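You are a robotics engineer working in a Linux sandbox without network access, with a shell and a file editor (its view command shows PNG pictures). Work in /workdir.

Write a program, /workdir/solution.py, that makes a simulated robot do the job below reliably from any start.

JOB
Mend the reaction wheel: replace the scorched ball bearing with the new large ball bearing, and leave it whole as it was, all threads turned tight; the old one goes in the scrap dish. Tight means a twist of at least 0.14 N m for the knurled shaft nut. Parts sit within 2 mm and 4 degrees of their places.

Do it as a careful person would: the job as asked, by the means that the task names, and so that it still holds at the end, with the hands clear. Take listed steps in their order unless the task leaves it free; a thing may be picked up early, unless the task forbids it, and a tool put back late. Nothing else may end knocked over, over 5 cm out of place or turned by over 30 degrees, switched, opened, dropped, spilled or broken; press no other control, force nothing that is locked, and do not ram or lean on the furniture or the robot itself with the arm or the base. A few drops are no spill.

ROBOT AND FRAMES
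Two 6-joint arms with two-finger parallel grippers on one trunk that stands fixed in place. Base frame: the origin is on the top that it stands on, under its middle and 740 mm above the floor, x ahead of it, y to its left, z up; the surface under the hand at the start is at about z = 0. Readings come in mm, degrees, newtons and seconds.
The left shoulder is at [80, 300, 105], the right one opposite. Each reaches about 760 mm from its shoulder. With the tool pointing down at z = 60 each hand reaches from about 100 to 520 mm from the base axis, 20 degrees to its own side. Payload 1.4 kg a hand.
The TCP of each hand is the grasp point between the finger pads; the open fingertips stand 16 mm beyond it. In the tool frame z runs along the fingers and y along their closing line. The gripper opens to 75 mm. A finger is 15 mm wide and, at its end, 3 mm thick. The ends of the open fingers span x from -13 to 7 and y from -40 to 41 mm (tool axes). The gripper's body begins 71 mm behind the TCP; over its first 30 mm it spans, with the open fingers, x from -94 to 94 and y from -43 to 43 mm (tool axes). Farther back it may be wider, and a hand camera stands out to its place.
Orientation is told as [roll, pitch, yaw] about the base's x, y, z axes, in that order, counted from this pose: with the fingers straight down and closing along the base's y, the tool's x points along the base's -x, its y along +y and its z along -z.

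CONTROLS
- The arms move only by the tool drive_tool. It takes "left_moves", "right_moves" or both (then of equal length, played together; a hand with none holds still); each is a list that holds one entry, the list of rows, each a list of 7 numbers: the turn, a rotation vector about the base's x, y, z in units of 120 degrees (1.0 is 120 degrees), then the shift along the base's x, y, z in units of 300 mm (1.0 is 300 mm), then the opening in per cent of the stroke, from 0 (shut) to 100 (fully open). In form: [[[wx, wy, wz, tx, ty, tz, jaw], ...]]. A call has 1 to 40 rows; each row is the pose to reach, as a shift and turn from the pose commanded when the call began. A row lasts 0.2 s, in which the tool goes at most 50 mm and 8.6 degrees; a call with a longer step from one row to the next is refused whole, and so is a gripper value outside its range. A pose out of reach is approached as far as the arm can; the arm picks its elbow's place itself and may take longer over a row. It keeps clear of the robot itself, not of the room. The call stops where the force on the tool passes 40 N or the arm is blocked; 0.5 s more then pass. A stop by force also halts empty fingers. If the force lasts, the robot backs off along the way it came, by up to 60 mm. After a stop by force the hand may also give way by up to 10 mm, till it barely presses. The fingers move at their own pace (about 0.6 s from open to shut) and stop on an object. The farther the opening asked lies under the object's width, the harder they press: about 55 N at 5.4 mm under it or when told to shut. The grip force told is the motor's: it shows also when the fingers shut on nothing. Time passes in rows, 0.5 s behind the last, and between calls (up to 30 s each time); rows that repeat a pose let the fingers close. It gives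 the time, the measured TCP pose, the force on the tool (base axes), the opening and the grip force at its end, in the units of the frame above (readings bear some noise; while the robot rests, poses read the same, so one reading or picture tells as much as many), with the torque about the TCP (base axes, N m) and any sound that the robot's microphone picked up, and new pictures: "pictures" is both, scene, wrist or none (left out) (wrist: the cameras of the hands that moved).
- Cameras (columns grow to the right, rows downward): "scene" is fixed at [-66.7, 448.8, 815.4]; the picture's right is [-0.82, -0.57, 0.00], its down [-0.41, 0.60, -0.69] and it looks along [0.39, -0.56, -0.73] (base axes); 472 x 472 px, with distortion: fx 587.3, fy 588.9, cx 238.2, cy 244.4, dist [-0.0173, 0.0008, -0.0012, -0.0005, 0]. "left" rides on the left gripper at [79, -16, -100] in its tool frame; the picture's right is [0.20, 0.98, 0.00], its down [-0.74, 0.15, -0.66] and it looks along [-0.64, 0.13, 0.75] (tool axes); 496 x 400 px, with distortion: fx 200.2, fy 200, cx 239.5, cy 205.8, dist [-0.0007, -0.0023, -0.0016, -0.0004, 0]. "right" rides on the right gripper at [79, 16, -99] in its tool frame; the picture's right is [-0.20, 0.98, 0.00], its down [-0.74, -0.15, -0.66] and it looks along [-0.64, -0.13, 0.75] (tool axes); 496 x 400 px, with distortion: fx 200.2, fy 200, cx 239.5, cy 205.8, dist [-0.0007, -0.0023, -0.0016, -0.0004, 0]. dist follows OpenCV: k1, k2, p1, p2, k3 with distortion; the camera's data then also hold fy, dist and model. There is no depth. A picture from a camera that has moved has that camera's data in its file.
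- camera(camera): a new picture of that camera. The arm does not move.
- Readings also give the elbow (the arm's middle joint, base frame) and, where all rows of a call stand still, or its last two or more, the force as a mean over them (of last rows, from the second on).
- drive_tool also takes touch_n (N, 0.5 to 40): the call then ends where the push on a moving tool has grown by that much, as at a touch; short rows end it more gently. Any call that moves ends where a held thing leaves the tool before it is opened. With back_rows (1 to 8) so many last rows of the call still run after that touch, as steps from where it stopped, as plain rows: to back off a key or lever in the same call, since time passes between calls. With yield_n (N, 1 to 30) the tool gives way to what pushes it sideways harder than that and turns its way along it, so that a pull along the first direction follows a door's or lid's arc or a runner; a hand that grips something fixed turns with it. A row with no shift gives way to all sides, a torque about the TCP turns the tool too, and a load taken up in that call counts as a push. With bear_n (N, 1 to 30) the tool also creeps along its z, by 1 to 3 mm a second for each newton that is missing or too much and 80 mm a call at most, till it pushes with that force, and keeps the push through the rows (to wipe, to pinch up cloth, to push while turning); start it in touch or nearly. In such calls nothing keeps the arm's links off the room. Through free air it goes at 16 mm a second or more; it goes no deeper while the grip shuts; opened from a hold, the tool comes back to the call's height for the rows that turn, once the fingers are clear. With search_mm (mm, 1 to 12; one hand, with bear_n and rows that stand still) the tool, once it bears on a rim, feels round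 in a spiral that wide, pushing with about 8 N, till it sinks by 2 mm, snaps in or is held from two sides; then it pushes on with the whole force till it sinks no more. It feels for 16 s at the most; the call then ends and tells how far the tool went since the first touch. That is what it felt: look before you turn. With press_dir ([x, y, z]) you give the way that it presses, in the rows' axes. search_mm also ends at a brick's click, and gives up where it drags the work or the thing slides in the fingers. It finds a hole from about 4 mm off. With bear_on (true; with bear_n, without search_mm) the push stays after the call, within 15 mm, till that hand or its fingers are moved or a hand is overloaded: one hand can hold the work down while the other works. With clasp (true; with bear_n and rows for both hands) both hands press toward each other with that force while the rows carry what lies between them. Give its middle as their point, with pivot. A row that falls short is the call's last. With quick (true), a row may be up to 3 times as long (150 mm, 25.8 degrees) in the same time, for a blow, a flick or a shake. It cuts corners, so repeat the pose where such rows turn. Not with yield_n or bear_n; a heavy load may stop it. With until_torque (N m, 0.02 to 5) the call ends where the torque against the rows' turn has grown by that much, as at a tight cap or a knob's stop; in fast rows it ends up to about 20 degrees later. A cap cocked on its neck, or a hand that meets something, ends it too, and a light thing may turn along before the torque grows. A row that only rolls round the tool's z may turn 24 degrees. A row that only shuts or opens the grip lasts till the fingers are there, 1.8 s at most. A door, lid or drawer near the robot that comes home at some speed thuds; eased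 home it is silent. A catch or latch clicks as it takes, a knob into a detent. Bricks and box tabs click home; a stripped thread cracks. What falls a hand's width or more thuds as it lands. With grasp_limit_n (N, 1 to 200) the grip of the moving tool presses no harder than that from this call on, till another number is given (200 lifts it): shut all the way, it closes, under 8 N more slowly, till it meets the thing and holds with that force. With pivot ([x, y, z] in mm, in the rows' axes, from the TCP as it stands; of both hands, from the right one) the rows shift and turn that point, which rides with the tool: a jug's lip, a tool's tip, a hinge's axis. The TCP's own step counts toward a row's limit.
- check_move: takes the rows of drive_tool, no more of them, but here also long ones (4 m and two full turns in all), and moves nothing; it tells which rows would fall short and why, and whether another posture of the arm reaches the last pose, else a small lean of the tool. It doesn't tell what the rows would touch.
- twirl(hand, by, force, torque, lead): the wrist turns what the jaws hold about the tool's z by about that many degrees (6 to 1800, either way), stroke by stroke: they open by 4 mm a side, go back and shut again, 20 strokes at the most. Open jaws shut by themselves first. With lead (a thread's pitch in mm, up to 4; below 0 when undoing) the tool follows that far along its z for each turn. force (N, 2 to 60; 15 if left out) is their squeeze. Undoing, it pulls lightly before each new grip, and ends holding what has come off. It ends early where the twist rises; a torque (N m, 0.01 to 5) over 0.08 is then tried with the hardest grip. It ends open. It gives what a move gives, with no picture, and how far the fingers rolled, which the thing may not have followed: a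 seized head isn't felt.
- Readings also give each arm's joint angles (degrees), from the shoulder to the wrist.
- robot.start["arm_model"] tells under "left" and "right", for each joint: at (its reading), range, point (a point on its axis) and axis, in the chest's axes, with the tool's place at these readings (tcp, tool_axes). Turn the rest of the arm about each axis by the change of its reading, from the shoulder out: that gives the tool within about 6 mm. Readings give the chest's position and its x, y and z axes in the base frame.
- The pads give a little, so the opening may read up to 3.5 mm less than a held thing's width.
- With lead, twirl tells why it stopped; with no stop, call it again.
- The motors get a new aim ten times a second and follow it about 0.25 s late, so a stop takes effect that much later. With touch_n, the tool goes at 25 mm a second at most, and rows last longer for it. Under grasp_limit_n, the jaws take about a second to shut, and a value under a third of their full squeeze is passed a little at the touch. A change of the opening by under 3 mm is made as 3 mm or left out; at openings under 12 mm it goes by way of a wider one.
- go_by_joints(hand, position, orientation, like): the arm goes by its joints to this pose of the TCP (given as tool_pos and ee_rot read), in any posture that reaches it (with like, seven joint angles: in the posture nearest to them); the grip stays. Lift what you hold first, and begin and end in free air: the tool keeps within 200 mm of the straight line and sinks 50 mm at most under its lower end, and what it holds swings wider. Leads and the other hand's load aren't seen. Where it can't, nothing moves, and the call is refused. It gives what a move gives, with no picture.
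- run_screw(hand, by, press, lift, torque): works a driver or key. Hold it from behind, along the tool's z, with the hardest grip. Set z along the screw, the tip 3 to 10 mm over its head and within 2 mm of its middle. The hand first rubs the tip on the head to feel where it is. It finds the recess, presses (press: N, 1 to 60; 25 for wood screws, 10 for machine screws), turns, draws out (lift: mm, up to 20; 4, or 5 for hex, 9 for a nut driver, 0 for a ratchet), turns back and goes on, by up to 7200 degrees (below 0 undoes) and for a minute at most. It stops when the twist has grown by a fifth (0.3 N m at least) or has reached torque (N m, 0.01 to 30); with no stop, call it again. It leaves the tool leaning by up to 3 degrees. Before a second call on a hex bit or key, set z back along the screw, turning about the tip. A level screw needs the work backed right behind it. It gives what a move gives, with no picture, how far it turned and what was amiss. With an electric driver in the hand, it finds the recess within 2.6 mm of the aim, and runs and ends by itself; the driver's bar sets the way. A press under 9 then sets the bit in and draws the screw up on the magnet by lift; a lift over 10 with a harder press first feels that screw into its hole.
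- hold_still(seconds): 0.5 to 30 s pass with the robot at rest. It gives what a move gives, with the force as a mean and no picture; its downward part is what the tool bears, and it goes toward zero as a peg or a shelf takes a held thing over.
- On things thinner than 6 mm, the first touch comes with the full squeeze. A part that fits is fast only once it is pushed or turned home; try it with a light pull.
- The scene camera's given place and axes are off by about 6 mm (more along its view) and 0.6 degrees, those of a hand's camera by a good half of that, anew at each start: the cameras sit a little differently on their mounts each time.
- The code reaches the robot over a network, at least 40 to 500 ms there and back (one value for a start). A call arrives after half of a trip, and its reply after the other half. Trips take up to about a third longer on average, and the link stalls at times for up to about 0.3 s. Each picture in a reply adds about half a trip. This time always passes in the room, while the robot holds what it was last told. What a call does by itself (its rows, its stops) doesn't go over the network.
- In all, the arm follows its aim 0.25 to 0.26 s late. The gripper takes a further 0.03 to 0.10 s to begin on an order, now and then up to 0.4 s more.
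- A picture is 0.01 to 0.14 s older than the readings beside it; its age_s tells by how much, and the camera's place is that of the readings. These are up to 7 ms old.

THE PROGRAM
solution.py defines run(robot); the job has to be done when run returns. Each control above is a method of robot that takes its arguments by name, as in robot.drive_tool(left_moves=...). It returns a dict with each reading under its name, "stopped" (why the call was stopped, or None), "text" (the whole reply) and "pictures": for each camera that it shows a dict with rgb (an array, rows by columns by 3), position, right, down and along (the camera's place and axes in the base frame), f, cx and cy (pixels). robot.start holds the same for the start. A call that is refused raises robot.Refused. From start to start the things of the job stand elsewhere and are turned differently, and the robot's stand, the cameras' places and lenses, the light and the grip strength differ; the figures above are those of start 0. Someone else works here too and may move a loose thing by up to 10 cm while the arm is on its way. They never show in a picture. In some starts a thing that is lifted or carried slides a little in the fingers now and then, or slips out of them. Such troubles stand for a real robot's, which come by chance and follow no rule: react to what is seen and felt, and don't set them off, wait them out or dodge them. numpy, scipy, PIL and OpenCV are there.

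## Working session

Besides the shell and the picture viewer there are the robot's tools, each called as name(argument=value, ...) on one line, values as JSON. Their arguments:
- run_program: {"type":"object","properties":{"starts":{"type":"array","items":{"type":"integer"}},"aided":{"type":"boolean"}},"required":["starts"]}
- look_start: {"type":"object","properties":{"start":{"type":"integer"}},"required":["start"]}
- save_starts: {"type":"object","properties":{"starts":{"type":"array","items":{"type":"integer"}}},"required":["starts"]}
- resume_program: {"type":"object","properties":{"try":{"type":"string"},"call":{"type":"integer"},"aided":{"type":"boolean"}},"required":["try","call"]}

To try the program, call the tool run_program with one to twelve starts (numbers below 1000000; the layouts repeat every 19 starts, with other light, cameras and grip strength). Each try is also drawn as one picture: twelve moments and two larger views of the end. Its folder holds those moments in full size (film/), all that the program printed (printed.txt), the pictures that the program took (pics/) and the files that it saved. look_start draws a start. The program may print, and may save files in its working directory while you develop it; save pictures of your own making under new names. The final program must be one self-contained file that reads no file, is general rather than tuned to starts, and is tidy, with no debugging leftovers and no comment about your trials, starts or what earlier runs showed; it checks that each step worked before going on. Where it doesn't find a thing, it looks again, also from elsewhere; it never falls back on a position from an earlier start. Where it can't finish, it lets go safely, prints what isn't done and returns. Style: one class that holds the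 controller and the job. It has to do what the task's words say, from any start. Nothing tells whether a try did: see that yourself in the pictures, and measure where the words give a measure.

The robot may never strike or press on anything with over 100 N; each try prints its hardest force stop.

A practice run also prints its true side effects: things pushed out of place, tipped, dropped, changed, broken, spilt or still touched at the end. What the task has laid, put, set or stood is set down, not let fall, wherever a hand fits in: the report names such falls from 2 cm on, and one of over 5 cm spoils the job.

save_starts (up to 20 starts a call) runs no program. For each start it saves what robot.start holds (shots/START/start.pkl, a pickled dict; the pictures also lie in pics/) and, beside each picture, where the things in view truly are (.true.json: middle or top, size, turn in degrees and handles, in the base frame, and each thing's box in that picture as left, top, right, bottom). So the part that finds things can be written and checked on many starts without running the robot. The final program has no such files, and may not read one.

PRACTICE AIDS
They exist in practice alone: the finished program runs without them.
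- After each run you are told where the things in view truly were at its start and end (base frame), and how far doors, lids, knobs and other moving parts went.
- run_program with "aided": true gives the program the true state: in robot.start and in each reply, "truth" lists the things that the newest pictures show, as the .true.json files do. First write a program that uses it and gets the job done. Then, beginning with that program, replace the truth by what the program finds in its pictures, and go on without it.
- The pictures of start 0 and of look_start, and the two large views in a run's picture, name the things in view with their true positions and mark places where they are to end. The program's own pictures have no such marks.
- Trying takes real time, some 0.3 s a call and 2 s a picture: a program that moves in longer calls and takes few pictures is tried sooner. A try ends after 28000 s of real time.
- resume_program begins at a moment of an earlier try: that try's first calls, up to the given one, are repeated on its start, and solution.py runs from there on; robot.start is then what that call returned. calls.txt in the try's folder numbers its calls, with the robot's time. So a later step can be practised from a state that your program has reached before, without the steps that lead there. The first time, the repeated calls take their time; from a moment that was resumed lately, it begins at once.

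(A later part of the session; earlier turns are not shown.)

```bash
cd /workdir; cat dev/p2_eye.py
```

```text
    # ---------------------------------------------------------------- seeing

    def snap(self):
        """The newest picture of the hand's camera, in linear light with the table as white."""
        if self.hand not in self.now['pictures']:
            self.call('camera', camera=self.hand)
        picture = self.now['pictures'].pop(self.hand)
        if self.mount is None:
            axes = np.transpose([picture['right'], picture['down'], picture['along']])
            self.mount = np.linalg.inv(self.read_pose(self.hand)) @ pose(
                picture['position'], Rotation.from_matrix(axes).as_matrix())
        image = (picture['rgb'].astype(np.float32) / 255) ** 2.2
        pixels = image[::4, ::4].reshape(-1, 3)
        light = pixels @ LIGHT
        white = np.median(pixels[light >= np.percentile(light, 75)], axis=0)
        return SimpleNamespace(
            image=image / white, q=self.q, width=self.width, held=self.held,
            matrix=np.array([[picture['f'], 0, picture['cx']],
                             [0, picture.get('fy', picture['f']), picture['cy']], [0, 0, 1]]),
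            dist=np.array(picture.get('dist', np.zeros(5)), float))

    def orient(self, view):
        """Place a view's camera by the arm's model as it stands, and mask the hand in it."""
        view.tool = self.true_chain(view.q)[0]
        view.camera = view.tool @ self.mount
        view.eye = view.camera[:3, 3]
        view.blind = self.shade(view, [carry(view.tool, c) for c in self.hand_pieces(view.width)])
        return view

    @staticmethod
    def hand_pieces(width):
        """Corners of convex pieces that make up the hand, in tool axes."""
        pieces = [box(BODY)]
        for side in (1, -1):
            sections = [box([(x, 7), (side * width / 2, side * (width / 2 + thick)), (z,)])
                        for z, x, thick in FINGER_SECTIONS]
            pieces += [np.vstack(pair) for pair in zip(sections, sections[1:])]
        return pieces

    @staticmethod
    def project(view, points):
        local = (np.asarray(points, float) - view.eye) @ view.camera[:3, :3]
        x, y = np.moveaxis(local[..., :2] / np.maximum(local[..., 2:], 1.0), -1, 0)
        k1, k2, p1, p2, k3 = view.dist
        r = np.minimum(x * x + y * y, 3.5)
        gain = 1 + r * (k1 + r * (k2 + r * k3))
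        bent = np.stack([x * gain + 2 * p1 * x * y + p2 * (r + 2 * x * x),
                         y * gain + p1 * (r + 2 * y * y) + 2 * p2 * x * y], -1)
        return bent * np.diag(view.matrix)[:2] + view.matrix[:2, 2]

    @staticmethod
    def ground(view, pixels, height):
        """Where the rays through pixels meet a level plane; far away for those that rise."""
        flat = cv2.undistortPoints(np.reshape(pixels, (-1, 1, 2)).astype(float), view.matrix,
                                   view.dist)[:, 0]
        rays = np.c_[flat, np.ones(len(flat))] @ view.camera[:3, :3].T
        return view.eye + rays * (height - view.eye[2]) / np.minimum(rays[:, 2:], -1e-3)

    def shade(self, view, pieces, margin=2):
        """A mask of what convex pieces cover in a view."""
        mask = np.zeros(view.image.shape[:2], np.uint8)
        for piece in pieces:
            corners = np.clip(self.project(view, piece), -3e4, 3e4).round().astype(np.int32)
            cv2.fillConvexPoly(mask, cv2.convexHull(corners), 1)
        return cv2.dilate(mask, np.ones((2 * margin + 1,) * 2, np.uint8))

    @staticmethod
    def sample(image, pixels, border=0.0, mode=cv2.INTER_LINEAR):
        grid = pixels.astype(np.float32).reshape(-1, pixels.shape[-2], 2)
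        values = cv2.remap(image, grid, None, mode, borderValue=(border,) * 4)
        return values.reshape(pixels.shape[:-1] + image.shape[2:])

    def hides(self, mask, pixels):
        inner = np.pad(mask[4:-4, 4:-4], 4, constant_values=1)
        return self.sample(inner, pixels, 1, cv2.INTER_NEAREST) > 0

    def trace(self, view, frame, outline):
        """An outline's points in the base frame and in the picture, with its normals there."""
        edges = outline(carry(np.linalg.inv(frame), view.eye))
        points = carry(frame, edges[:, :3])
        pixels = self.project(view, points)
        along = unit(self.project(view, carry(frame, edges[:, :3] + 0.2 * edges[:, 3:])) - pixels)
        return points, pixels, along[:, ::-1] * [-1, 1]

    def scan(self, view, frame, outline, plane, blind, shifts):
        """The one of these shifts that lays an outline on the strongest rising edges."""
        points, _, normals = self.trace(view, frame, outline)
        pixels = self.project(view, points + shifts[:, None])
        smooth = np.sqrt(np.maximum(cv2.GaussianBlur(plane, (0, 0), 0.8), 0) + 0.01)
        low, high = (self.sample(smooth, pixels + step * normals) for step in (-1.5, 1.5))
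        scores = (np.clip(high - low, -0.1, 0.25) * ~self.hides(blind, pixels)).mean(axis=1)
        return nudge(frame, np.r_[shifts[scores.argmax()], 0, 0, 0]), scores.max()

    def fit(self, view, frame, doubt, outline, plane, blind, is_edge, reaches=(4, 2.5, 1.5, 1.5)):
        """Move a pose till its outline lies on the picture's edges; doubt is its covariance."""
        twist, prior = np.zeros(6), np.linalg.inv(doubt)
        for reach in reaches:
            start = nudge(frame, twist)
            points, pixels, normals = self.trace(view, start, outline)
            steps = np.arange(-reach - 3, reach + 3.01, 0.5)
            across = pixels[:, None] + steps[:, None] * normals[:, None]
            along = (normals[:, ::-1] * [0.7, -0.7])[:, None]
            values = sum(self.sample(plane, across + k * along, mode=cv2.INTER_CUBIC)
                         for k in (-1, 0, 1)) / 3
            slope = ndimage.gaussian_filter1d(values, 1.5, axis=1, order=1)
            rows, peak = np.arange(len(points)), slope[:, 6:-6].argmax(axis=1) + 6
            a, b, c = (slope[rows, peak + k] for k in (-1, 0, 1))
            offset = steps[peak] + 0.25 * (a - c) / np.minimum(a - 2 * b + c, -1e-9)
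            shown = ~self.hides(blind, pixels)
            good = shown & (b >= a) & (b >= c) & is_edge(values[rows, peak - 4],
                                                         values[rows, peak + 4])
            pull = np.stack([((self.project(view, points + 0.05 * axis) - pixels) * normals).sum(1)
                             for axis in np.eye(3)], -1) / 0.05
            jacobian = np.c_[pull, np.radians(np.cross(points - start[:3, 3], pull))][good]
            offset, change = offset[good], np.zeros(6)
            for loose in (4, 2, 1, 1, 1):
                miss = offset - jacobian @ change
                weight = 1 / (0.3 ** 2 * (1 + (miss / (0.2 * reach * loose)) ** 2))
                known = jacobian.T @ (jacobian * weight[:, None]) + prior
                change = np.linalg.solve(known, jacobian.T @ (weight * offset) - prior @ twist)
            twist = twist + change
        count = int((np.abs(offset - jacobian @ change) < 0.5).sum())
        return SimpleNamespace(pose=nudge(frame, twist), doubt=np.linalg.inv(known), count=count,
                               share=count / max(shown.sum(), 1))

    def fit_fingers(self, view):
        """Find the camera's true place on the hand from the fingers' outlines."""
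        edges = []
        for side in (1, -1):
            corners = (FINGER_EDGE + [0, view.width / 2, 0]) * [1, side, 1]
            corners[-1] = corners[-2] + 0.65 * (corners[-1] - corners[-2])
            for start, end, count in zip(corners, corners[1:], (12, 3, 2, 8, 8)):
                edges.append(stroke(start, end, count) * [1, 1, 1, -side, -side, -side])
        edges = np.vstack(edges)
        self.orient(view)
        plane, blind = view.image @ LIGHT, np.zeros_like(view.blind)
        shifts = box([np.arange(-14, 14.1)] * 2 + [(-6, 0, 6)]) @ view.camera[:3, :3].T
        rough = self.scan(view, view.tool, lambda eye: edges, plane, blind, shifts)[0]
        found = self.fit(view, rough, np.diag([25.0] * 3 + [1e-4] * 3), lambda eye: edges, plane,
                         blind, lambda low, high: (low < 0.35 * high) & (high > 0.2))
        return carry(np.linalg.inv(view.tool), found.pose[:3, 3]), found.count

    @staticmethod
    def jig_outline(eye):
        edges = []
        for start, end in zip(PLATE, np.roll(PLATE, -1, axis=0)):
            faces_eye = (start + end) @ (eye[:2] - start) > 0
            height = 0 if faces_eye else PLATE_TOP
            edges += [stroke([*a, height], [*b, height], 20) for a, b in
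                      ((start, start + 0.55 * (end - start)), (start + 0.45 * (end - start), end))]
        for start, end, count in zip(LABEL, np.roll(LABEL, -1, axis=0), (3, 30, 3, 30)):
            edges.append(stroke([*start, PLATE_TOP + 0.2], [*end, PLATE_TOP + 0.2], count))
        return np.vstack(edges)

    @staticmethod
    def part_outline(name, eye):
        """The edges of a part that show to an eye at that place in the part's frame."""
        part = PARTS[name]
        if part.hull:
            return silhouette(solid(part.hull), eye) * [1, 1, 1, -1, -1, -1]
        face = -1 if part.under and eye[2] < part.top / 2 else 1
        edges = [ring(height if face > 0 else part.top - height, radius, side * face)
                 for height, radius, side in (part.rings if face > 0 else part.under)]
        if part.lip and face < 0:
            points = ring(0, part.lip, 1)
            edges.append(points[((eye - points[:, :3]) * unit(points[:, :3])).sum(axis=1) > 35])
        return np.vstack(edges)

    def on_shaft(self, name, height=None):
        """A part's pose in the wheel: at a height over its seat, or where it is known to be."""
        height = self.stack[name] if height is None else height
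        return self.jig @ pose(UP * (PARTS[name].seat + height))

    def behind_load(self, view):
        """A mask of what the hand and its load hide."""
        if not view.held:
            return view.blind
        load = carry(view.tool @ view.held.pose, solid(PARTS[view.held.name].profile))
        return view.blind | self.shade(view, [load], 3)

    def fit_jig(self, view, reaches=(6, 3, 2, 1.5)):
        """Fit the jig's plate and label; also give the fit's slope along the unknowns."""
        self.orient(view)
        pieces = [carry(self.jig, solid(TRAY))]
        pieces += [carry(self.on_shaft(name), solid(PARTS[name].profile)) for name in self.stack]
        lever = np.eye(6)
        lever[:3, 3:] = np.radians(np.cross(np.eye(3), self.jig[:3, 3] - view.tool[:3, 3])).T
        hand = np.c_[self.true_chain(view.q)[1], np.kron(np.eye(2), view.tool[:3, :3]), np.eye(6)]
        slope = np.c_[-lever @ hand, np.eye(6)[:, [0, 1, 5]]]
        plane, blind = view.image @ LIGHT, self.behind_load(view) | self.shade(view, pieces, 3)
        # A wide search can take the label's edge for the plate's, so narrower ones compete with it.
        fits = [self.fit(view, self.jig, slope @ self.doubt @ slope.T, self.jig_outline, plane,
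                         blind, lambda low, high: (low < 0.12 * high) & (high > 0.2), reaches[k:])
                for k in range(len(reaches) - 2)]
        return max(fits, key=lambda found: found.count), slope

    def register(self, view, reaches=(6, 3, 2, 1.5)):
        """Correct the arm's model by the jig in a view; tell whether the jig was seen."""
        keep = np.ones(21)
        keep[12:18] = np.exp(-np.abs(view.q - self.q_seen).max() / 40)
        drift = (1 - keep[12] ** 2) * np.square([1] * 3 + [0.3] * 3)
        self.error *= keep
        self.doubt *= np.outer(keep, keep)
        self.doubt[12:18, 12:18] += np.diag(drift + np.square([0.3] * 3 + [0.1] * 3))
        self.q_seen = view.q
        found, slope = self.fit_jig(view, reaches)
        if found.count < 30 or found.share <= 0.45:
            return False
        before = slope @ self.doubt @ slope.T
        gain = self.doubt @ slope.T @ np.linalg.inv(before)
        seen = np.linalg.inv(view.tool) @ found.pose
        for _ in range(3):
            self.error += gain @ gap(self.true_chain(view.q)[0] @ seen, self.jig)
        self.doubt += gain @ (found.doubt - before) @ gain.T
        self.orient(view)
        return True

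    def look(self):
        view = self.snap()
        self.register(view)
        return view

    def scan_part(self, view, name, frame, shifts):
        return self.scan(view, frame, partial(self.part_outline, name),
                         view.image @ PARTS[name].channel, view.blind, shifts)

    def refit(self, view, name, frame, doubt):
        part = PARTS[name]
        plane = view.image @ part.channel

        def outline(eye):
            edges = self.part_outline(name, eye)
            if name == 'nut':  # its rim is dark against the table, but light against the jig
                across = edges[:, :3] * np.array([[[0.87, 0.87, 1]], [[1.13, 1.13, 1]]])
                inside, outside = self.sample(plane, self.project(view, carry(frame, across)))
                on_rim = np.linalg.norm(edges[:, :2], axis=1) > part.radius - 1
                edges[on_rim & (outside < 0.4 * inside), 3:] *= -1
            return edges

        found = self.fit(view, frame, doubt, outline, plane, view.blind,
                         lambda low, high: high - low > part.step)
        found.good = found.count >= 14 and found.share > 0.35
        return found

    def fit_part(self, view, name, frame, spread, span=0):
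        """Fit a part near a pose; spread: its doubt sideways, in height and in tilt."""
        if span:
            steps = np.arange(-span, span + 0.1, max(0.8, span / 25))
            frame = self.scan_part(view, name, frame, box([steps, steps, [0]]))[0]
        side, height, tilt = spread
        axes = linalg.block_diag(np.eye(3), frame[:3, :3])
        doubt = axes @ np.diag(np.square([side, side, height, tilt, tilt, 0.01])) @ axes.T
        return self.refit(view, name, frame, doubt)

    def nut_hole(self, view, frame):
        """The middle of the dark hole in the nut's top, taken to be at that pose's height."""
        edges, plane = ring(*PARTS['nut'].rings[0]), view.image @ LIGHT
        steps = np.arange(-4, 4.1, 0.5)
        frame = self.scan(view, frame, lambda eye: edges, plane, view.blind,
                          box([steps, steps, [0]]))[0]
        found = self.fit(view, frame, np.diag(np.square([2, 2] + [0.01] * 4)), lambda eye: edges,
                         plane, view.blind, lambda low, high: low < 0.7 * high, (2, 1.5))
        return carry(found.pose, UP * PARTS['nut'].top) if found.count >= 12 else None

    def nut_height(self, view, guess):
        """The nut's height over its seat, or None if it is not seen on the shaft's axis."""
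        hole = self.nut_hole(view, self.on_shaft('nut', guess))
        if hole is None:
            return None
        ray, aside = hole - view.eye, (hole - self.jig[:3, 3])[:2]
        back = aside @ ray[:2] / (ray[:2] @ ray[:2])
        return guess - back * ray[2] if np.linalg.norm(aside - back * ray[:2]) < 0.9 else None

    def shaft_height(self, view, name):
        """How far over its seat a view shows a part on the shaft, or None if it isn't there."""
        if name == 'nut':
            heights = [self.nut_height(view, guess) for guess in (2, 6)]
            return next((height for height in heights if height is not None), None)
        shifts = box([[0], [0], np.arange(-2, SHAFT_TIP - PARTS[name].seat, 0.8)])
        frame = self.scan_part(view, name, self.on_shaft(name, 0), shifts)[0]
        found = self.fit_part(view, name, frame, (0.3, 2, 1.5))
        if not found.good or np.linalg.norm(found.pose[:2, 3] - self.jig[:2, 3]) > 4:
            return None
        rim = carry(found.pose, circle(*PARTS[name].profile[0]))[:, 2]
        return max(rim.mean(), rim.max() - 1.5) - PARTS[name].seat

    def blobs(self, view, colour, height):
        """The outlines of all patches of a colour, as points on a level plane."""
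        mask = colour(*np.moveaxis(cv2.GaussianBlur(view.image, (0, 0), 0.6), -1, 0))
        mask = cv2.morphologyEx((mask & (view.blind == 0)).astype(np.uint8), cv2.MORPH_CLOSE,
                                np.ones((3, 3), np.uint8))
        for contour in cv2.findContours(mask, cv2.RETR_EXTERNAL, cv2.CHAIN_APPROX_NONE)[0]:
            if len(contour) >= 6:
                points = self.ground(view, contour, height)[:, :2]
                if np.linalg.norm(points - self.column, axis=1).max() < 780:
                    yield points.astype(np.float32)

    def patches(self, view, name):
        """The middles of patches that may be a part's face, at the height that this has upright."""
        (_, inner, _), (height, outer, _) = PARTS[name].rings
        for points in self.blobs(view, PARTS[name].colour, height):
            middle, size = cv2.minEnclosingCircle(points)
            ray = np.r_[middle, height] - view.eye
            if (0.65 * inner < size < 2.4 * (inner if name == 'nut' else outer)
                    and ray @ view.camera[:3, 2] > 30 and np.linalg.norm(ray) < 480):
                yield np.r_[middle, height]

    def colours(self, view, frame, height, radius):
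        """The colours round a circle on a part, as far as they show."""
        pixels = self.project(view, carry(frame, circle(height, radius, 24)))[None]
        return self.sample(view.image, pixels)[~self.hides(view.blind, pixels)]

    def looks_like(self, view, name, frame):
        """Whether a part's face has the looks that it should have."""
        part = PARTS[name]
        high, low = (height for height, _, _ in part.rings)
        if part.under and carry(np.linalg.inv(frame), view.eye)[2] < part.top / 2:
            high = low = part.top - high
        if name != 'nut':
            face = self.colours(view, frame, (high + low) / 2, part.tint)
            return len(face) > 8 and part.colour(*face.T).mean() > 0.4
        hole, face, rim = (self.colours(view, frame, high, radius) for radius in (2, 6.3, 10))
        return (min(map(len, (hole, face, rim))) > 12 and hole.mean() < 0.55 * face.mean()
                and face.std() < 0.3 * face.mean() and np.ptp(rim.mean(axis=0)) < 0.3 * rim.mean())

    def shows_collar(self, view, frame):
        """Whether the nut's face in view has the dark crescent that its collar casts."""
        eye = carry(np.linalg.inv(frame), view.eye)
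        rays = unit(circle(0, 1, 24))
        rays = rays[rays @ unit(eye * [1, 1, 0]) > 0.6]
        points = rays * np.arange(6.5, 11.6, 0.5)[:, None, None] + UP * 14 * (eye[2] > 7)
        light = self.sample(view.image @ LIGHT, self.project(view, carry(frame, points)))
        return np.median(light.min(axis=0) / (light[0] + 1e-3)) < 0.72

    def sightings(self, view, name):
        """Fits of a part in a view: as it lay before, and flat on the table at each patch."""
        starts = [self.places[name]] if name in self.places else []
        flat = turned_over(name, np.eye(4)) if starts and starts[0][2, 2] < 0 else np.eye(4)
        starts += [pose(middle * [1, 1, 0]) @ flat for middle in self.patches(view, name)
                   if not self.on_jig(middle, 0) and not self.on_leaflet(middle)]
        fits = [self.fit_part(view, name, start, (4, 2.5, 0.3), 7 + PARTS[name].rings[1][1] / 2)
                for start in starts if (start[:3, 3] - view.eye) @ view.camera[:3, 2] > 30]
        return [found for found in fits if found.count >= 22 and found.share > 0.42
                and self.looks_like(view, name, found.pose)]

    def lies(self, name, eye, ray):
        """All poses in which a dropped part may show a face along a ray."""
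        part = PARTS[name]
        height = part.rings[1][0]
        for tilt, count in TILTS if part.under else TILTS[:3]:
            for direction in np.arange(count) * 360 / count:
                axes = turn(turn(UP * direction)[:, 0] * tilt)
                level = height * axes[2, 2] + part.radius * np.sin(np.radians(tilt))
                for ledge in (0, *LEDGES) if angle(axes[:, 2], -ray) < 72 else ():
                    face = eye + ray * (ledge + level - eye[2]) / ray[2]
                    central = np.linalg.norm((face - self.jig[:3, 3])[:2]) < part.radius + 57
                    if (not self.on_jig(face, -10) if ledge == 0 else
                            self.on_jig(face, 10) if ledge == LEDGES[0] else central):
                        yield pose(face - height * axes[:, 2], axes)

    def guesses(self, view, name):
        """Fits of a part in a view, however it may lie; the best come first."""
        steps = np.arange(-4, 4.1) * PARTS[name].radius / 15
        shifts, fits = box([steps, steps, [0]]) @ view.camera[:3, :3].T, []
        for middle in self.patches(view, name):
            tries = [self.scan_part(view, name, frame, shifts)
                     for frame in self.lies(name, view.eye, middle - view.eye)
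                     if not self.on_leaflet(frame[:3, 3])]
            for frame, _ in sorted(tries, key=lambda pair: -pair[1])[:4]:
                found = self.fit_part(view, name, frame, (5, 6, 10))
                if name == 'nut' and self.shows_collar(view, found.pose):
                    found = self.fit_part(view, name, turned_over(name, found.pose), (5, 6, 10))
                if found.count >= 20 and found.good and self.looks_like(view, name, found.pose):
                    fits.append(found)
        return sorted(fits, key=lambda found: -found.count)

    def agreed_pose(self, views, name):
        """The pose of a part that fits several views best, or None if none fits two of them."""
        options = []
        for found in (found for view in views for found in self.guesses(view, name)[:6]):
            counts = []
            for view in views * 2:
                found = self.refit(view, name, found.pose, found.doubt + 0.3 * np.eye(6))
                counts.append(found.count * (found.good
                                             and self.looks_like(view, name, found.pose)))
            if np.count_nonzero(counts[len(views):]) >= 2:
                options.append((sum(counts[len(views):]), found.pose))
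        return max(options, key=lambda option: option[0], default=(0, None))[1]

    def on_jig(self, point, margin):
        local = carry(np.linalg.inv(self.jig), [*point[:2], 0])[:2]
        return bool(np.all(np.abs(local) < PLATE.max(axis=0) + margin))

    def on_leaflet(self, point):
        return point[0] > self.jig[0, 3] + LEAFLET_GAP and any(
            x < point[0] and abs(y - point[1]) < radius for x, y, radius, _ in self.wall)

    def see_dish(self, view):
        """The scrap dish's pose as fitted in a view, or None."""
        def outline(eye):
            return silhouette(box(DISH.spans), eye)

        plane, blind, fits = view.image @ NOT_RED, self.behind_load(view), []
        steps = np.arange(-24, 24.1, 3)
        for points in self.blobs(view, DISH.colour, DISH.top / 2):
            middle, sides, _ = cv2.minAreaRect(points)
            if 50 < max(sides) < 220:
                rough = max((self.scan(view, pose([*middle, 0], turn(UP * yaw)), outline, plane,
                                       blind, box([steps, steps, [0]]))
                             for yaw in range(0, 180, 8)), key=lambda pair: pair[1])[0]
                fits.append(self.fit(view, rough, np.diag(np.square([6, 6, 2.5, 0.3, 0.3, 6])),
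                                     outline, plane, blind, lambda low, high: low < 0.6 * high,
                                     WIDE_REACHES))
        return max((found for found in fits if found.count >= 30 and found.share > 0.35),
                   key=lambda found: found.count, default=None)

    def find_jig(self, view, known):
        """Look for the jig at any turn: round its known place, or else under the blue cover."""
        self.orient(view)
        cover, best = PARTS['cover'], (45, None)
        plane = view.image @ LIGHT
        steps = np.arange(-24, 24.1, 3)
        if known is None:
            patches = self.blobs(view, is_blue, cover.seat + cover.rings[-1][0])
            middles = [middle for middle, size in map(cv2.minEnclosingCircle, patches)
                       if 40 < size < 95]
        else:
            middles = (known + circle(0, 30, 4))[:, :2]
        for middle in middles:
            tries = [self.scan(view, pose([*middle, 0], turn(UP * yaw)), self.jig_outline, plane,
                               view.blind, box([steps, steps, [0]])) for yaw in range(-180, 180, 5)]
            for frame, _ in sorted(tries, key=lambda pair: -pair[1])[:6]:
                self.error[18:] = [*frame[:2, 3], gap(frame, np.eye(4))[5]]
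                count = self.fit_jig(view, WIDE_REACHES)[0].count
                if count > best[0]:
                    best = (count, self.error[18:].copy())
        return best

    def clear_table(self, views):
        """A grid of table points, and how far each is from all that isn't plain, bare table."""
        grid = box([np.arange(0, 700, 5), np.arange(-750, 750, 5), [0]])
        clear = np.zeros(len(grid), bool)
        for view in views:
            light = np.log(cv2.GaussianBlur(view.image @ LIGHT, (0, 0), 1) + 0.01)
            rough = cv2.morphologyEx(light, cv2.MORPH_GRADIENT, np.ones((3, 3), np.uint8))
            tint = np.ptp(cv2.blur(view.image, (3, 3)), axis=2)
            taken = (light < np.log(0.4)) | (rough > 0.1) | (tint > 0.16) | (view.blind > 0)
            pixels = self.project(view, grid).reshape(300, -1, 2)
            clear |= (~self.hides(taken.astype(np.uint8), pixels).ravel()
                      & (np.linalg.norm(grid - view.eye, axis=1) < 600))
        room = ndimage.distance_transform_edt(np.pad(clear.reshape(300, -1), 1))[1:-1, 1:-1]
        return grid, 5 * room.ravel()
```

```bash
cd /workdir; cat dev/p3_hand.py dev/p5_back.py
```

```text
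    # ---------------------------------------------------------------- reaching and carrying

    @staticmethod
    def grip_of(name, lean=0.0):
        """An upright part's pose in tool axes when it is gripped with the hand leaning outward."""
        axes = leaning(lean)
        toe = ((PAD_MIDDLE - FINGER_EDGE[1:3]) @ axes[:, 2]).max()
        return pose(PAD_MIDDLE - axes[:, 2] * (PARTS[name].toe + toe), axes)

    @staticmethod
    def lean_in(grip):
        """The outward lean of the hand that stands a gripped part upright."""
        return np.degrees(np.arctan2(-grip[0, 2], -grip[2, 2]))

    def stance(self):
        """A grip whose foot is under the held part when that is as upright as it can be put."""
        part, grip = PARTS[self.held.name], self.held.pose
        lean = np.clip(self.lean_in(grip), *PUT_LEANS)
        axes = turn([0, lean - self.lean_in(grip), 0]) @ grip[:3, :3]
        middle = carry(grip, UP * part.top / 2)
        points = np.vstack([carry(grip, solid(part.profile)), *self.hand_pieces(self.width)[1:]])
        return pose(middle + axes[:, 2] * ((points - middle) @ axes[:, 2]).min(), axes)

    def hand_for(self, foot, grip, yaw=0.0):
        """The hand's pose that stands a gripped part upright at foot."""
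        axes = turn(UP * (self.bearing_of(foot) + yaw)) @ DOWN
        axes = tilt_to(axes @ grip[:3, 2], UP) @ axes
        return pose(foot - axes @ grip[:3, 3], axes)

    def eased(self, goal, pivot, leeway=0):
        """A pose of the hand, tipped about a point and shifted outward as far as the arm needs."""
        outward, sideways, _ = turn(UP * self.bearing_of(pivot)).T
        for shift, tip in sorted(product(range(0, leeway + 1, 20), range(0, 66, 2)), key=sum):
            tipped = pose(outward * shift) @ about(pivot, turn(-sideways * tip)) @ goal
            if self.joints_for(tipped) is not None:
                return tipped
        raise LookupError('a place is out of reach')

    def reach(self, foot, grip, yaw=0.0):
        return self.eased(self.hand_for(foot, grip, yaw), foot)

    def raised(self, goal, height):
        goal = pose(UP * height) @ goal
        pivot = carry(goal, self.held.pose[:3, 3] if self.held else [0, 0, 0])
        return self.eased(goal, pivot, 80)

    def yaw_of(self, grip):
        """How far the hand is rolled from facing away from the arm's column."""
        heading = turn(-UP * self.bearing_of(carry(self.tool, grip[:3, 3]))) @ self.tool[:3, 1]
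        return np.degrees(np.arctan2(-heading[0], heading[1]))

    def obstacles(self, skip=None):
        """Upright cylinders (x, y, radius, top) round all that the hand has to keep off."""
        mast = self.now['chest position'][:2]
        cylinders = [(*mast, 48, 85), (*mast, 28, 900), (*self.column, 62, 900),
                     (self.column[0], -self.column[1], 62, 900), *self.wall]
        cylinders += [(*self.jig[:2, 3], radius, height) for height, radius in TRAY]
        cylinders += [(*carry(self.jig, [*corner * 0.6, 0])[:2], 46, 12) for corner in PLATE]
        cylinders += [(*snag[:2], 50, 95) for snag in self.snags]
        stands = {**self.places, **{name: self.on_shaft(name) for name in self.stack}}
        stands.pop(skip, None)
        for name, frame in stands.items():
            if name == 'dish':
                cylinders += [(*carry(frame, [x, y, 0])[:2], 25, DISH.top)
                              for x in (-35, 0, 35) for y in (-20, 20)]
                continue
            for height, radius in PARTS[name].profile:
                rim = carry(frame, circle(height, radius, 8))
                cylinders.append((*rim.mean(axis=0)[:2], radius, rim[:, 2].max()))
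        return np.array(cylinders)

    def hand_points(self, width):
        """Points all over the hand and its load, in tool axes."""
        pieces = self.hand_pieces(width) + [box(CAMERA_BODY)]
        pieces += [(box(CARRIAGE) + [0, width / 2, 0]) * [1, side, 1] for side in (1, -1)]
        points = [(piece[:, None] + share * (piece - piece[:, None])).reshape(-1, 3)
                  for piece in pieces for share in (0.25, 0.5)]
        if self.held:
            points.append(carry(self.held.pose, solid(PARTS[self.held.name].profile[:2])[::4]))
        return np.unique(np.vstack(points).round(1), axis=0)

    @staticmethod
    def clearances(goal, points, obstacles):
        """How far points in tool axes stay from each of the obstacles."""
        points = carry(goal, points)
        aside = np.linalg.norm(points[:, None, :2] - obstacles[:, :2], axis=2) - obstacles[:, 2]
        return np.maximum(aside, points[:, 2:] - obstacles[:, 3]).min(axis=0)

    def route(self, goal):
        """Poses up, across and down to a goal. A load is kept as low as is safe."""
        move, points = gap(goal, self.tool), self.hand_points(max(self.jaw, self.width))
        if np.linalg.norm(move[:2]) < 12 and np.linalg.norm(move[3:]) < 15:
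            return [goal]
        obstacles, options = self.obstacles(), []
        obstacles = obstacles[obstacles[:, 3] < 500]
        for level in (46 if self.held else 96) + np.arange(0, 73, 12):
            lifts = [level - carry(end, points)[:, 2].min() for end in (self.tool, goal)]
            start = self.raised(self.tool, lifts[0]) if lifts[0] > 3 else self.tool
            end = self.raised(goal, lifts[1]) if lifts[1] > 0 else goal
            ends = (self.solve(start, self.q)[0], self.joints_for(end, SLACK))
            room = min(self.clearances(self.true_chain(self.between(*ends, share))[0], points,
                                       obstacles).min() for share in np.linspace(0.08, 0.92, 12))
            options.append((room - level / 12,
                            [start] * int(lifts[0] > 3) + [end] + [goal] * int(lifts[1] > 0)))
            if room > 9:
                return options[-1][1]
        return max(options, key=lambda option: option[0])[1]

    def travel(self, foot, grip, yaw=0.0):
        self.go(*self.route(self.reach(foot, grip, yaw)), pictures='wrist')

    def rise(self, height):
        """Go straight up, leaning outward where the arm needs that."""
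        self.go(self.raised(self.tool, height), speed=100, free=False, pictures='wrist')

    def align(self, goal_in, side, height=None, tries=4):
        """Look and correct until the hand is at the pose that goal_in reads from the view."""
        for attempt in range(tries + 1):
            goal = goal_in(self.look())
            miss = gap(goal, self.tool)
            worst = max(np.linalg.norm(miss[:2]) / side, abs(miss[2]) / (height or 1.2 * side),
                        np.linalg.norm(miss[3:5]) / max(side, 1.2))
            if worst < 1 + 0.2 * attempt or attempt == tries:
                return
            self.go(goal, pictures='wrist')

    def grasp(self, name, frame, squeeze=200):
        """Shut the fingers on a part that stands at frame."""
        self.set_jaw(0, grasp_limit_n=squeeze)
        if not -4 < self.width - PARTS[name].width < 1.5:
            raise RuntimeError('the %s could not be gripped' % name)
        self.held = SimpleNamespace(name=name, pose=np.linalg.inv(self.tool) @ frame)

    def release(self, spare=12):
        name, self.held = self.held.name, None
        self.set_jaw(PARTS[name].width + spare)

    def load_foot(self):
        return carry(self.tool, self.held.pose[:3, 3])

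    def gauge(self, view, spread=(1.5, 1.5, 1.5)):
        """Measure how the held part sits, also if it has slid or swung between the pads."""
        name, frame = self.held.name, view.tool @ self.held.pose
        steps = np.arange(-10, 10.1)
        shifts = box([steps, [0], steps + 3]) @ view.tool[:3, :3].T
        swings = [about(PAD_MIDDLE, turn([0, swing, 0])) for swing in range(-24, 25, 6)]
        slid = max((self.scan_part(view, name, view.tool @ swing @ self.held.pose, shifts)
                    for swing in swings), key=lambda pair: pair[1])[0]
        found = self.fit_part(view, name, frame, spread, 4)
        other = self.fit_part(view, name, slid, (2, 2, 4))
        if other.count > 1.3 * found.count + 3:
            found = other
        if found.good:
            self.held.pose = np.linalg.inv(view.tool) @ found.pose

    # ---------------------------------------------------------------- on the shaft

    def over_seat(self, name, height=0.0):
        return self.on_shaft(name, height)[:3, 3]

    def load_height(self):
        return self.load_foot()[2] - PARTS[self.held.name].seat

    @staticmethod
    def clear_height(name):
        """How far over its seat a part has to be to pass over the rest of the wheel."""
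        return SHAFT_TIP + (12 if name == 'cover' else 8) - PARTS[name].seat

    def shaft_grip(self, name):
        """The grip with the least lean in which the arm can lift a part clear of the wheel."""
        foot = self.over_seat(name, self.clear_height(name) + 10)
        for lean in range(0, 30, 2):
            if self.joints_for(self.hand_for(foot, self.grip_of(name, lean))) is not None:
                return self.grip_of(name, lean)
        raise RuntimeError('the wheel is out of reach')

    def above_shaft(self, name, grip):
        """Bring the open fingers over a part in the wheel, and look."""
        part = PARTS[name]
        self.jaw = part.width + 16
        height = max(SHAFT_TIP - part.seat, part.top + self.stack.get(name, 0)) - part.toe + 10
        self.travel(self.over_seat(name, height), grip)
        views = []

        def goal_in(view):
            views.append(view)
            return self.reach(self.over_seat(name, height), grip)

        self.align(goal_in, 3.5)
        return views[-1]

    def grip_on_shaft(self, name):
        grip = self.shaft_grip(name)
        self.above_shaft(name, grip)

        def goal_in(view=None):
            return self.hand_for(self.on_shaft(name)[:3, 3], grip)

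        self.go(goal_in(), speed=60, pictures='wrist')
        self.align(goal_in, 1.1)
        self.grasp(name, self.on_shaft(name))

    def slide(self, way):
        """Work the held part up (1) off its fit or down (-1) to its seat, harder while it stays."""
        name, height = self.held.name, self.load_height()
        part, force, step = PARTS[name], 0.0, 14.0
        while way < 0 or height < part.snug:
            target = max(height + way * step, -1)
            goal = self.hand_for(self.over_seat(name, target), self.held.pose)
            unhindered = self.go(goal, push=way * force - part.weight * (way < 0 < force),
                                 speed=45, free=False, may_stop=force > 20)
            before, height = height, self.load_height()
            if height < part.snug:
                self.stack[name] = max(height, 0)
            if way * (height - before) > 4.5:
                step = 12
            elif force > 30 or not unhindered:
                break
            elif force and name not in self.stack:
                raise RuntimeError('the %s does not go on the shaft' % name)
            else:
                force, step = force + 6.7, 4
        else:
            return True
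        self.go(self.hand_for(self.over_seat(name, height), self.held.pose), free=False)
        return False

    def pull_off(self, name):
        self.grip_on_shaft(name)
        if not self.slide(1):
            raise RuntimeError('the %s does not come off' % name)
        del self.stack[name]
        if name == 'flywheel':
            self.stack.pop('small bearing', None)
        self.go(self.reach(self.over_seat(name, self.clear_height(name)), self.held.pose), speed=70,
                free=False)

    def take(self, name):
        """Get a part into the hand from wherever it is."""
        if self.held:
            return
        if name not in self.stack:
            self.fetch(name)
        elif name == 'nut':
            self.unscrew_nut()
        else:
            self.pull_off(name)

    def park(self, name):
        """Get a part out of the wheel and onto the table."""
        if (self.held or name in self.stack
                or self.on_jig(self.locate(name)[:3, 3], PARTS[name].radius)):
            self.take(name)
            self.set_down()

    def check_shaft(self, view, name):
        """Note whether a view shows a part on the shaft, and tell whether it is home."""
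        height = self.shaft_height(view, name)
        self.stack.pop(name, None)
        if height is not None:
            self.stack[name] = max(height, 0)
        return height is not None and height < HOME

    def press_on(self, name):
        """Put a part on the shaft and push it home, until it is seen there."""
        part = PARTS[name]
        if name in self.stack:
            self.grip_on_shaft(name)
        else:
            self.take(name)
            self.travel(self.over_seat(name, self.clear_height(name)), self.held.pose)
            for gate in part.gates:
                def goal_in(view):
                    self.gauge(view, (0.8, 0.8, 0.8))
                    return self.reach(self.over_seat(name, gate), self.held.pose)

                if gate != part.gates[0]:
                    self.go(self.reach(self.over_seat(name, gate), self.held.pose), speed=50,
                            pictures='wrist')
                self.align(goal_in, 0.9 if gate == part.gates[-1] else 1.6, 2.5)
        self.slide(-1)
        self.release()
        if not self.check_shaft(self.above_shaft(name, self.shaft_grip(name)), name):
            raise RuntimeError('the %s is not home' % name)
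        self.stack[name] = 0.0

    def see_to(self, name):
        """Fit a part that should have come back with another one, unless it is seen at home."""
        if self.held or not self.check_shaft(self.above_shaft(name, self.shaft_grip(name)), name):
            self.press_on(name)

    # ---------------------------------------------------------------- the nut

    def grip_nut(self, yaw, squeeze):
        """Open the fingers, roll them to yaw round the nut, measure its height and shut them."""
        grip, self.held = self.grip_of('nut'), None

        def goal_in(view=None):
            height = view and self.nut_height(view, self.stack['nut'])
            if height is not None:
                self.stack['nut'] = height
            return self.hand_for(self.on_shaft('nut')[:3, 3] + UP * 0.5, grip, yaw)

        self.go(goal_in(), jaw=44, spin=110, quick=True, pictures='wrist')
        self.align(goal_in, 1.3, 1.2, 3)
        self.grasp('nut', self.on_shaft('nut'), squeeze)

    def roll_nut(self, height, yaw, spin=110, **options):
        goal = self.hand_for(self.over_seat('nut', height), self.held.pose, yaw)
        return self.go(goal, spin=spin, quick=True, free=False, **options)

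    def unscrew_nut(self):
        """Undo the nut stroke by stroke, until a light pull takes it off."""
        self.above_shaft('nut', self.grip_of('nut'))
        for _ in range(18):
            self.grip_nut(-STROKE, 200)
            self.stack['nut'] += PITCH * STROKE / 180
            height = self.stack['nut']
            self.roll_nut(height, STROKE)
            if height > PARTS['nut'].snug - 0.7:
                before = self.load_height()
                self.roll_nut(height + 2, STROKE, push=6)
                if self.load_height() > before + 3.2:
                    del self.stack['nut']
                    self.roll_nut(22, STROKE)
                    self.roll_nut(22, 0)
                    return
                self.roll_nut(height, STROKE)
        raise RuntimeError('the nut does not come off')

    def start_nut(self):
        """Set the held nut on the shaft's tip, trying until its hole slips over it."""
        nut = PARTS['nut']

        def centre(view, height):
            hole = self.nut_hole(view, pose(np.r_[self.load_foot()[:2], height]))
            if hole is not None:
                foot = hole - nut.top * (view.tool @ self.held.pose)[:3, 2]
                self.held.pose[:3, 3] = carry(np.linalg.inv(view.tool), foot)

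        def goal_in(view):
            centre(view, self.load_foot()[2])
            return self.hand_for(self.over_seat('nut', nut.gates[0]), self.held.pose)

        self.travel(self.over_seat('nut', 18), self.held.pose)
        for _ in range(7):
            self.align(goal_in, 0.7, 1.8)
            self.roll_nut(nut.snug - 1, 0, speed=20, push=-2.5, pictures='wrist')
            view = self.look()
            height = self.nut_height(view, nut.snug)
            if (height is not None and height < nut.snug + 1.6
                    and self.load_foot()[2] < SHAFT_TIP):
                centre(view, nut.seat + height)
                self.stack['nut'] = height
                return
            centre(view, SHAFT_TIP + 0.2)
            self.roll_nut(nut.gates[0] + 1, 0, pictures='wrist')
        raise RuntimeError('the nut does not go on the shaft')

    def meets_seat(self, swing):
        """Turn the nut on slowly by at most that angle; tell whether its seat stopped the hand."""
        yaw = max(self.yaw_of(self.held.pose) - swing, -STROKE)
        return not self.roll_nut(self.stack['nut'], yaw, min(swing / 2, 30), until_torque=TIGHT,
                                 may_stop=True)

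    def screw_on(self, name):
        """Run the nut down until its seat has stopped the hand twice, and see it there."""
        if name not in self.stack:
            self.take(name)
            self.start_nut()
        else:
            self.above_shaft(name, self.grip_of(name))
        lead = PITCH * STROKE / 180
        for count in range(20):
            if not self.held:
                self.grip_nut(STROKE, NUT_SQUEEZE)
            height = max(self.stack[name], 0)
            if count >= 5 and height > PARTS[name].snug - 1:
                self.release(16)
                self.park(name)
                self.forget(name)
                raise RuntimeError('the nut does not take the thread')
            self.stack[name] = max(height - lead, 0)
            if height > lead + 0.6:
                self.roll_nut(height - lead, -STROKE,
                              push=-2.5 * (height > PARTS[name].snug - 1.2))
            elif self.meets_seat(360 * height / PITCH + 110) and self.meets_seat(20):
                self.release(16)
                height = self.nut_height(self.look(), 0)
                if height is not None and height < 0.6:
                    self.rise(30)
                    return
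            self.held = None
        raise RuntimeError('the nut does not get tight')
```

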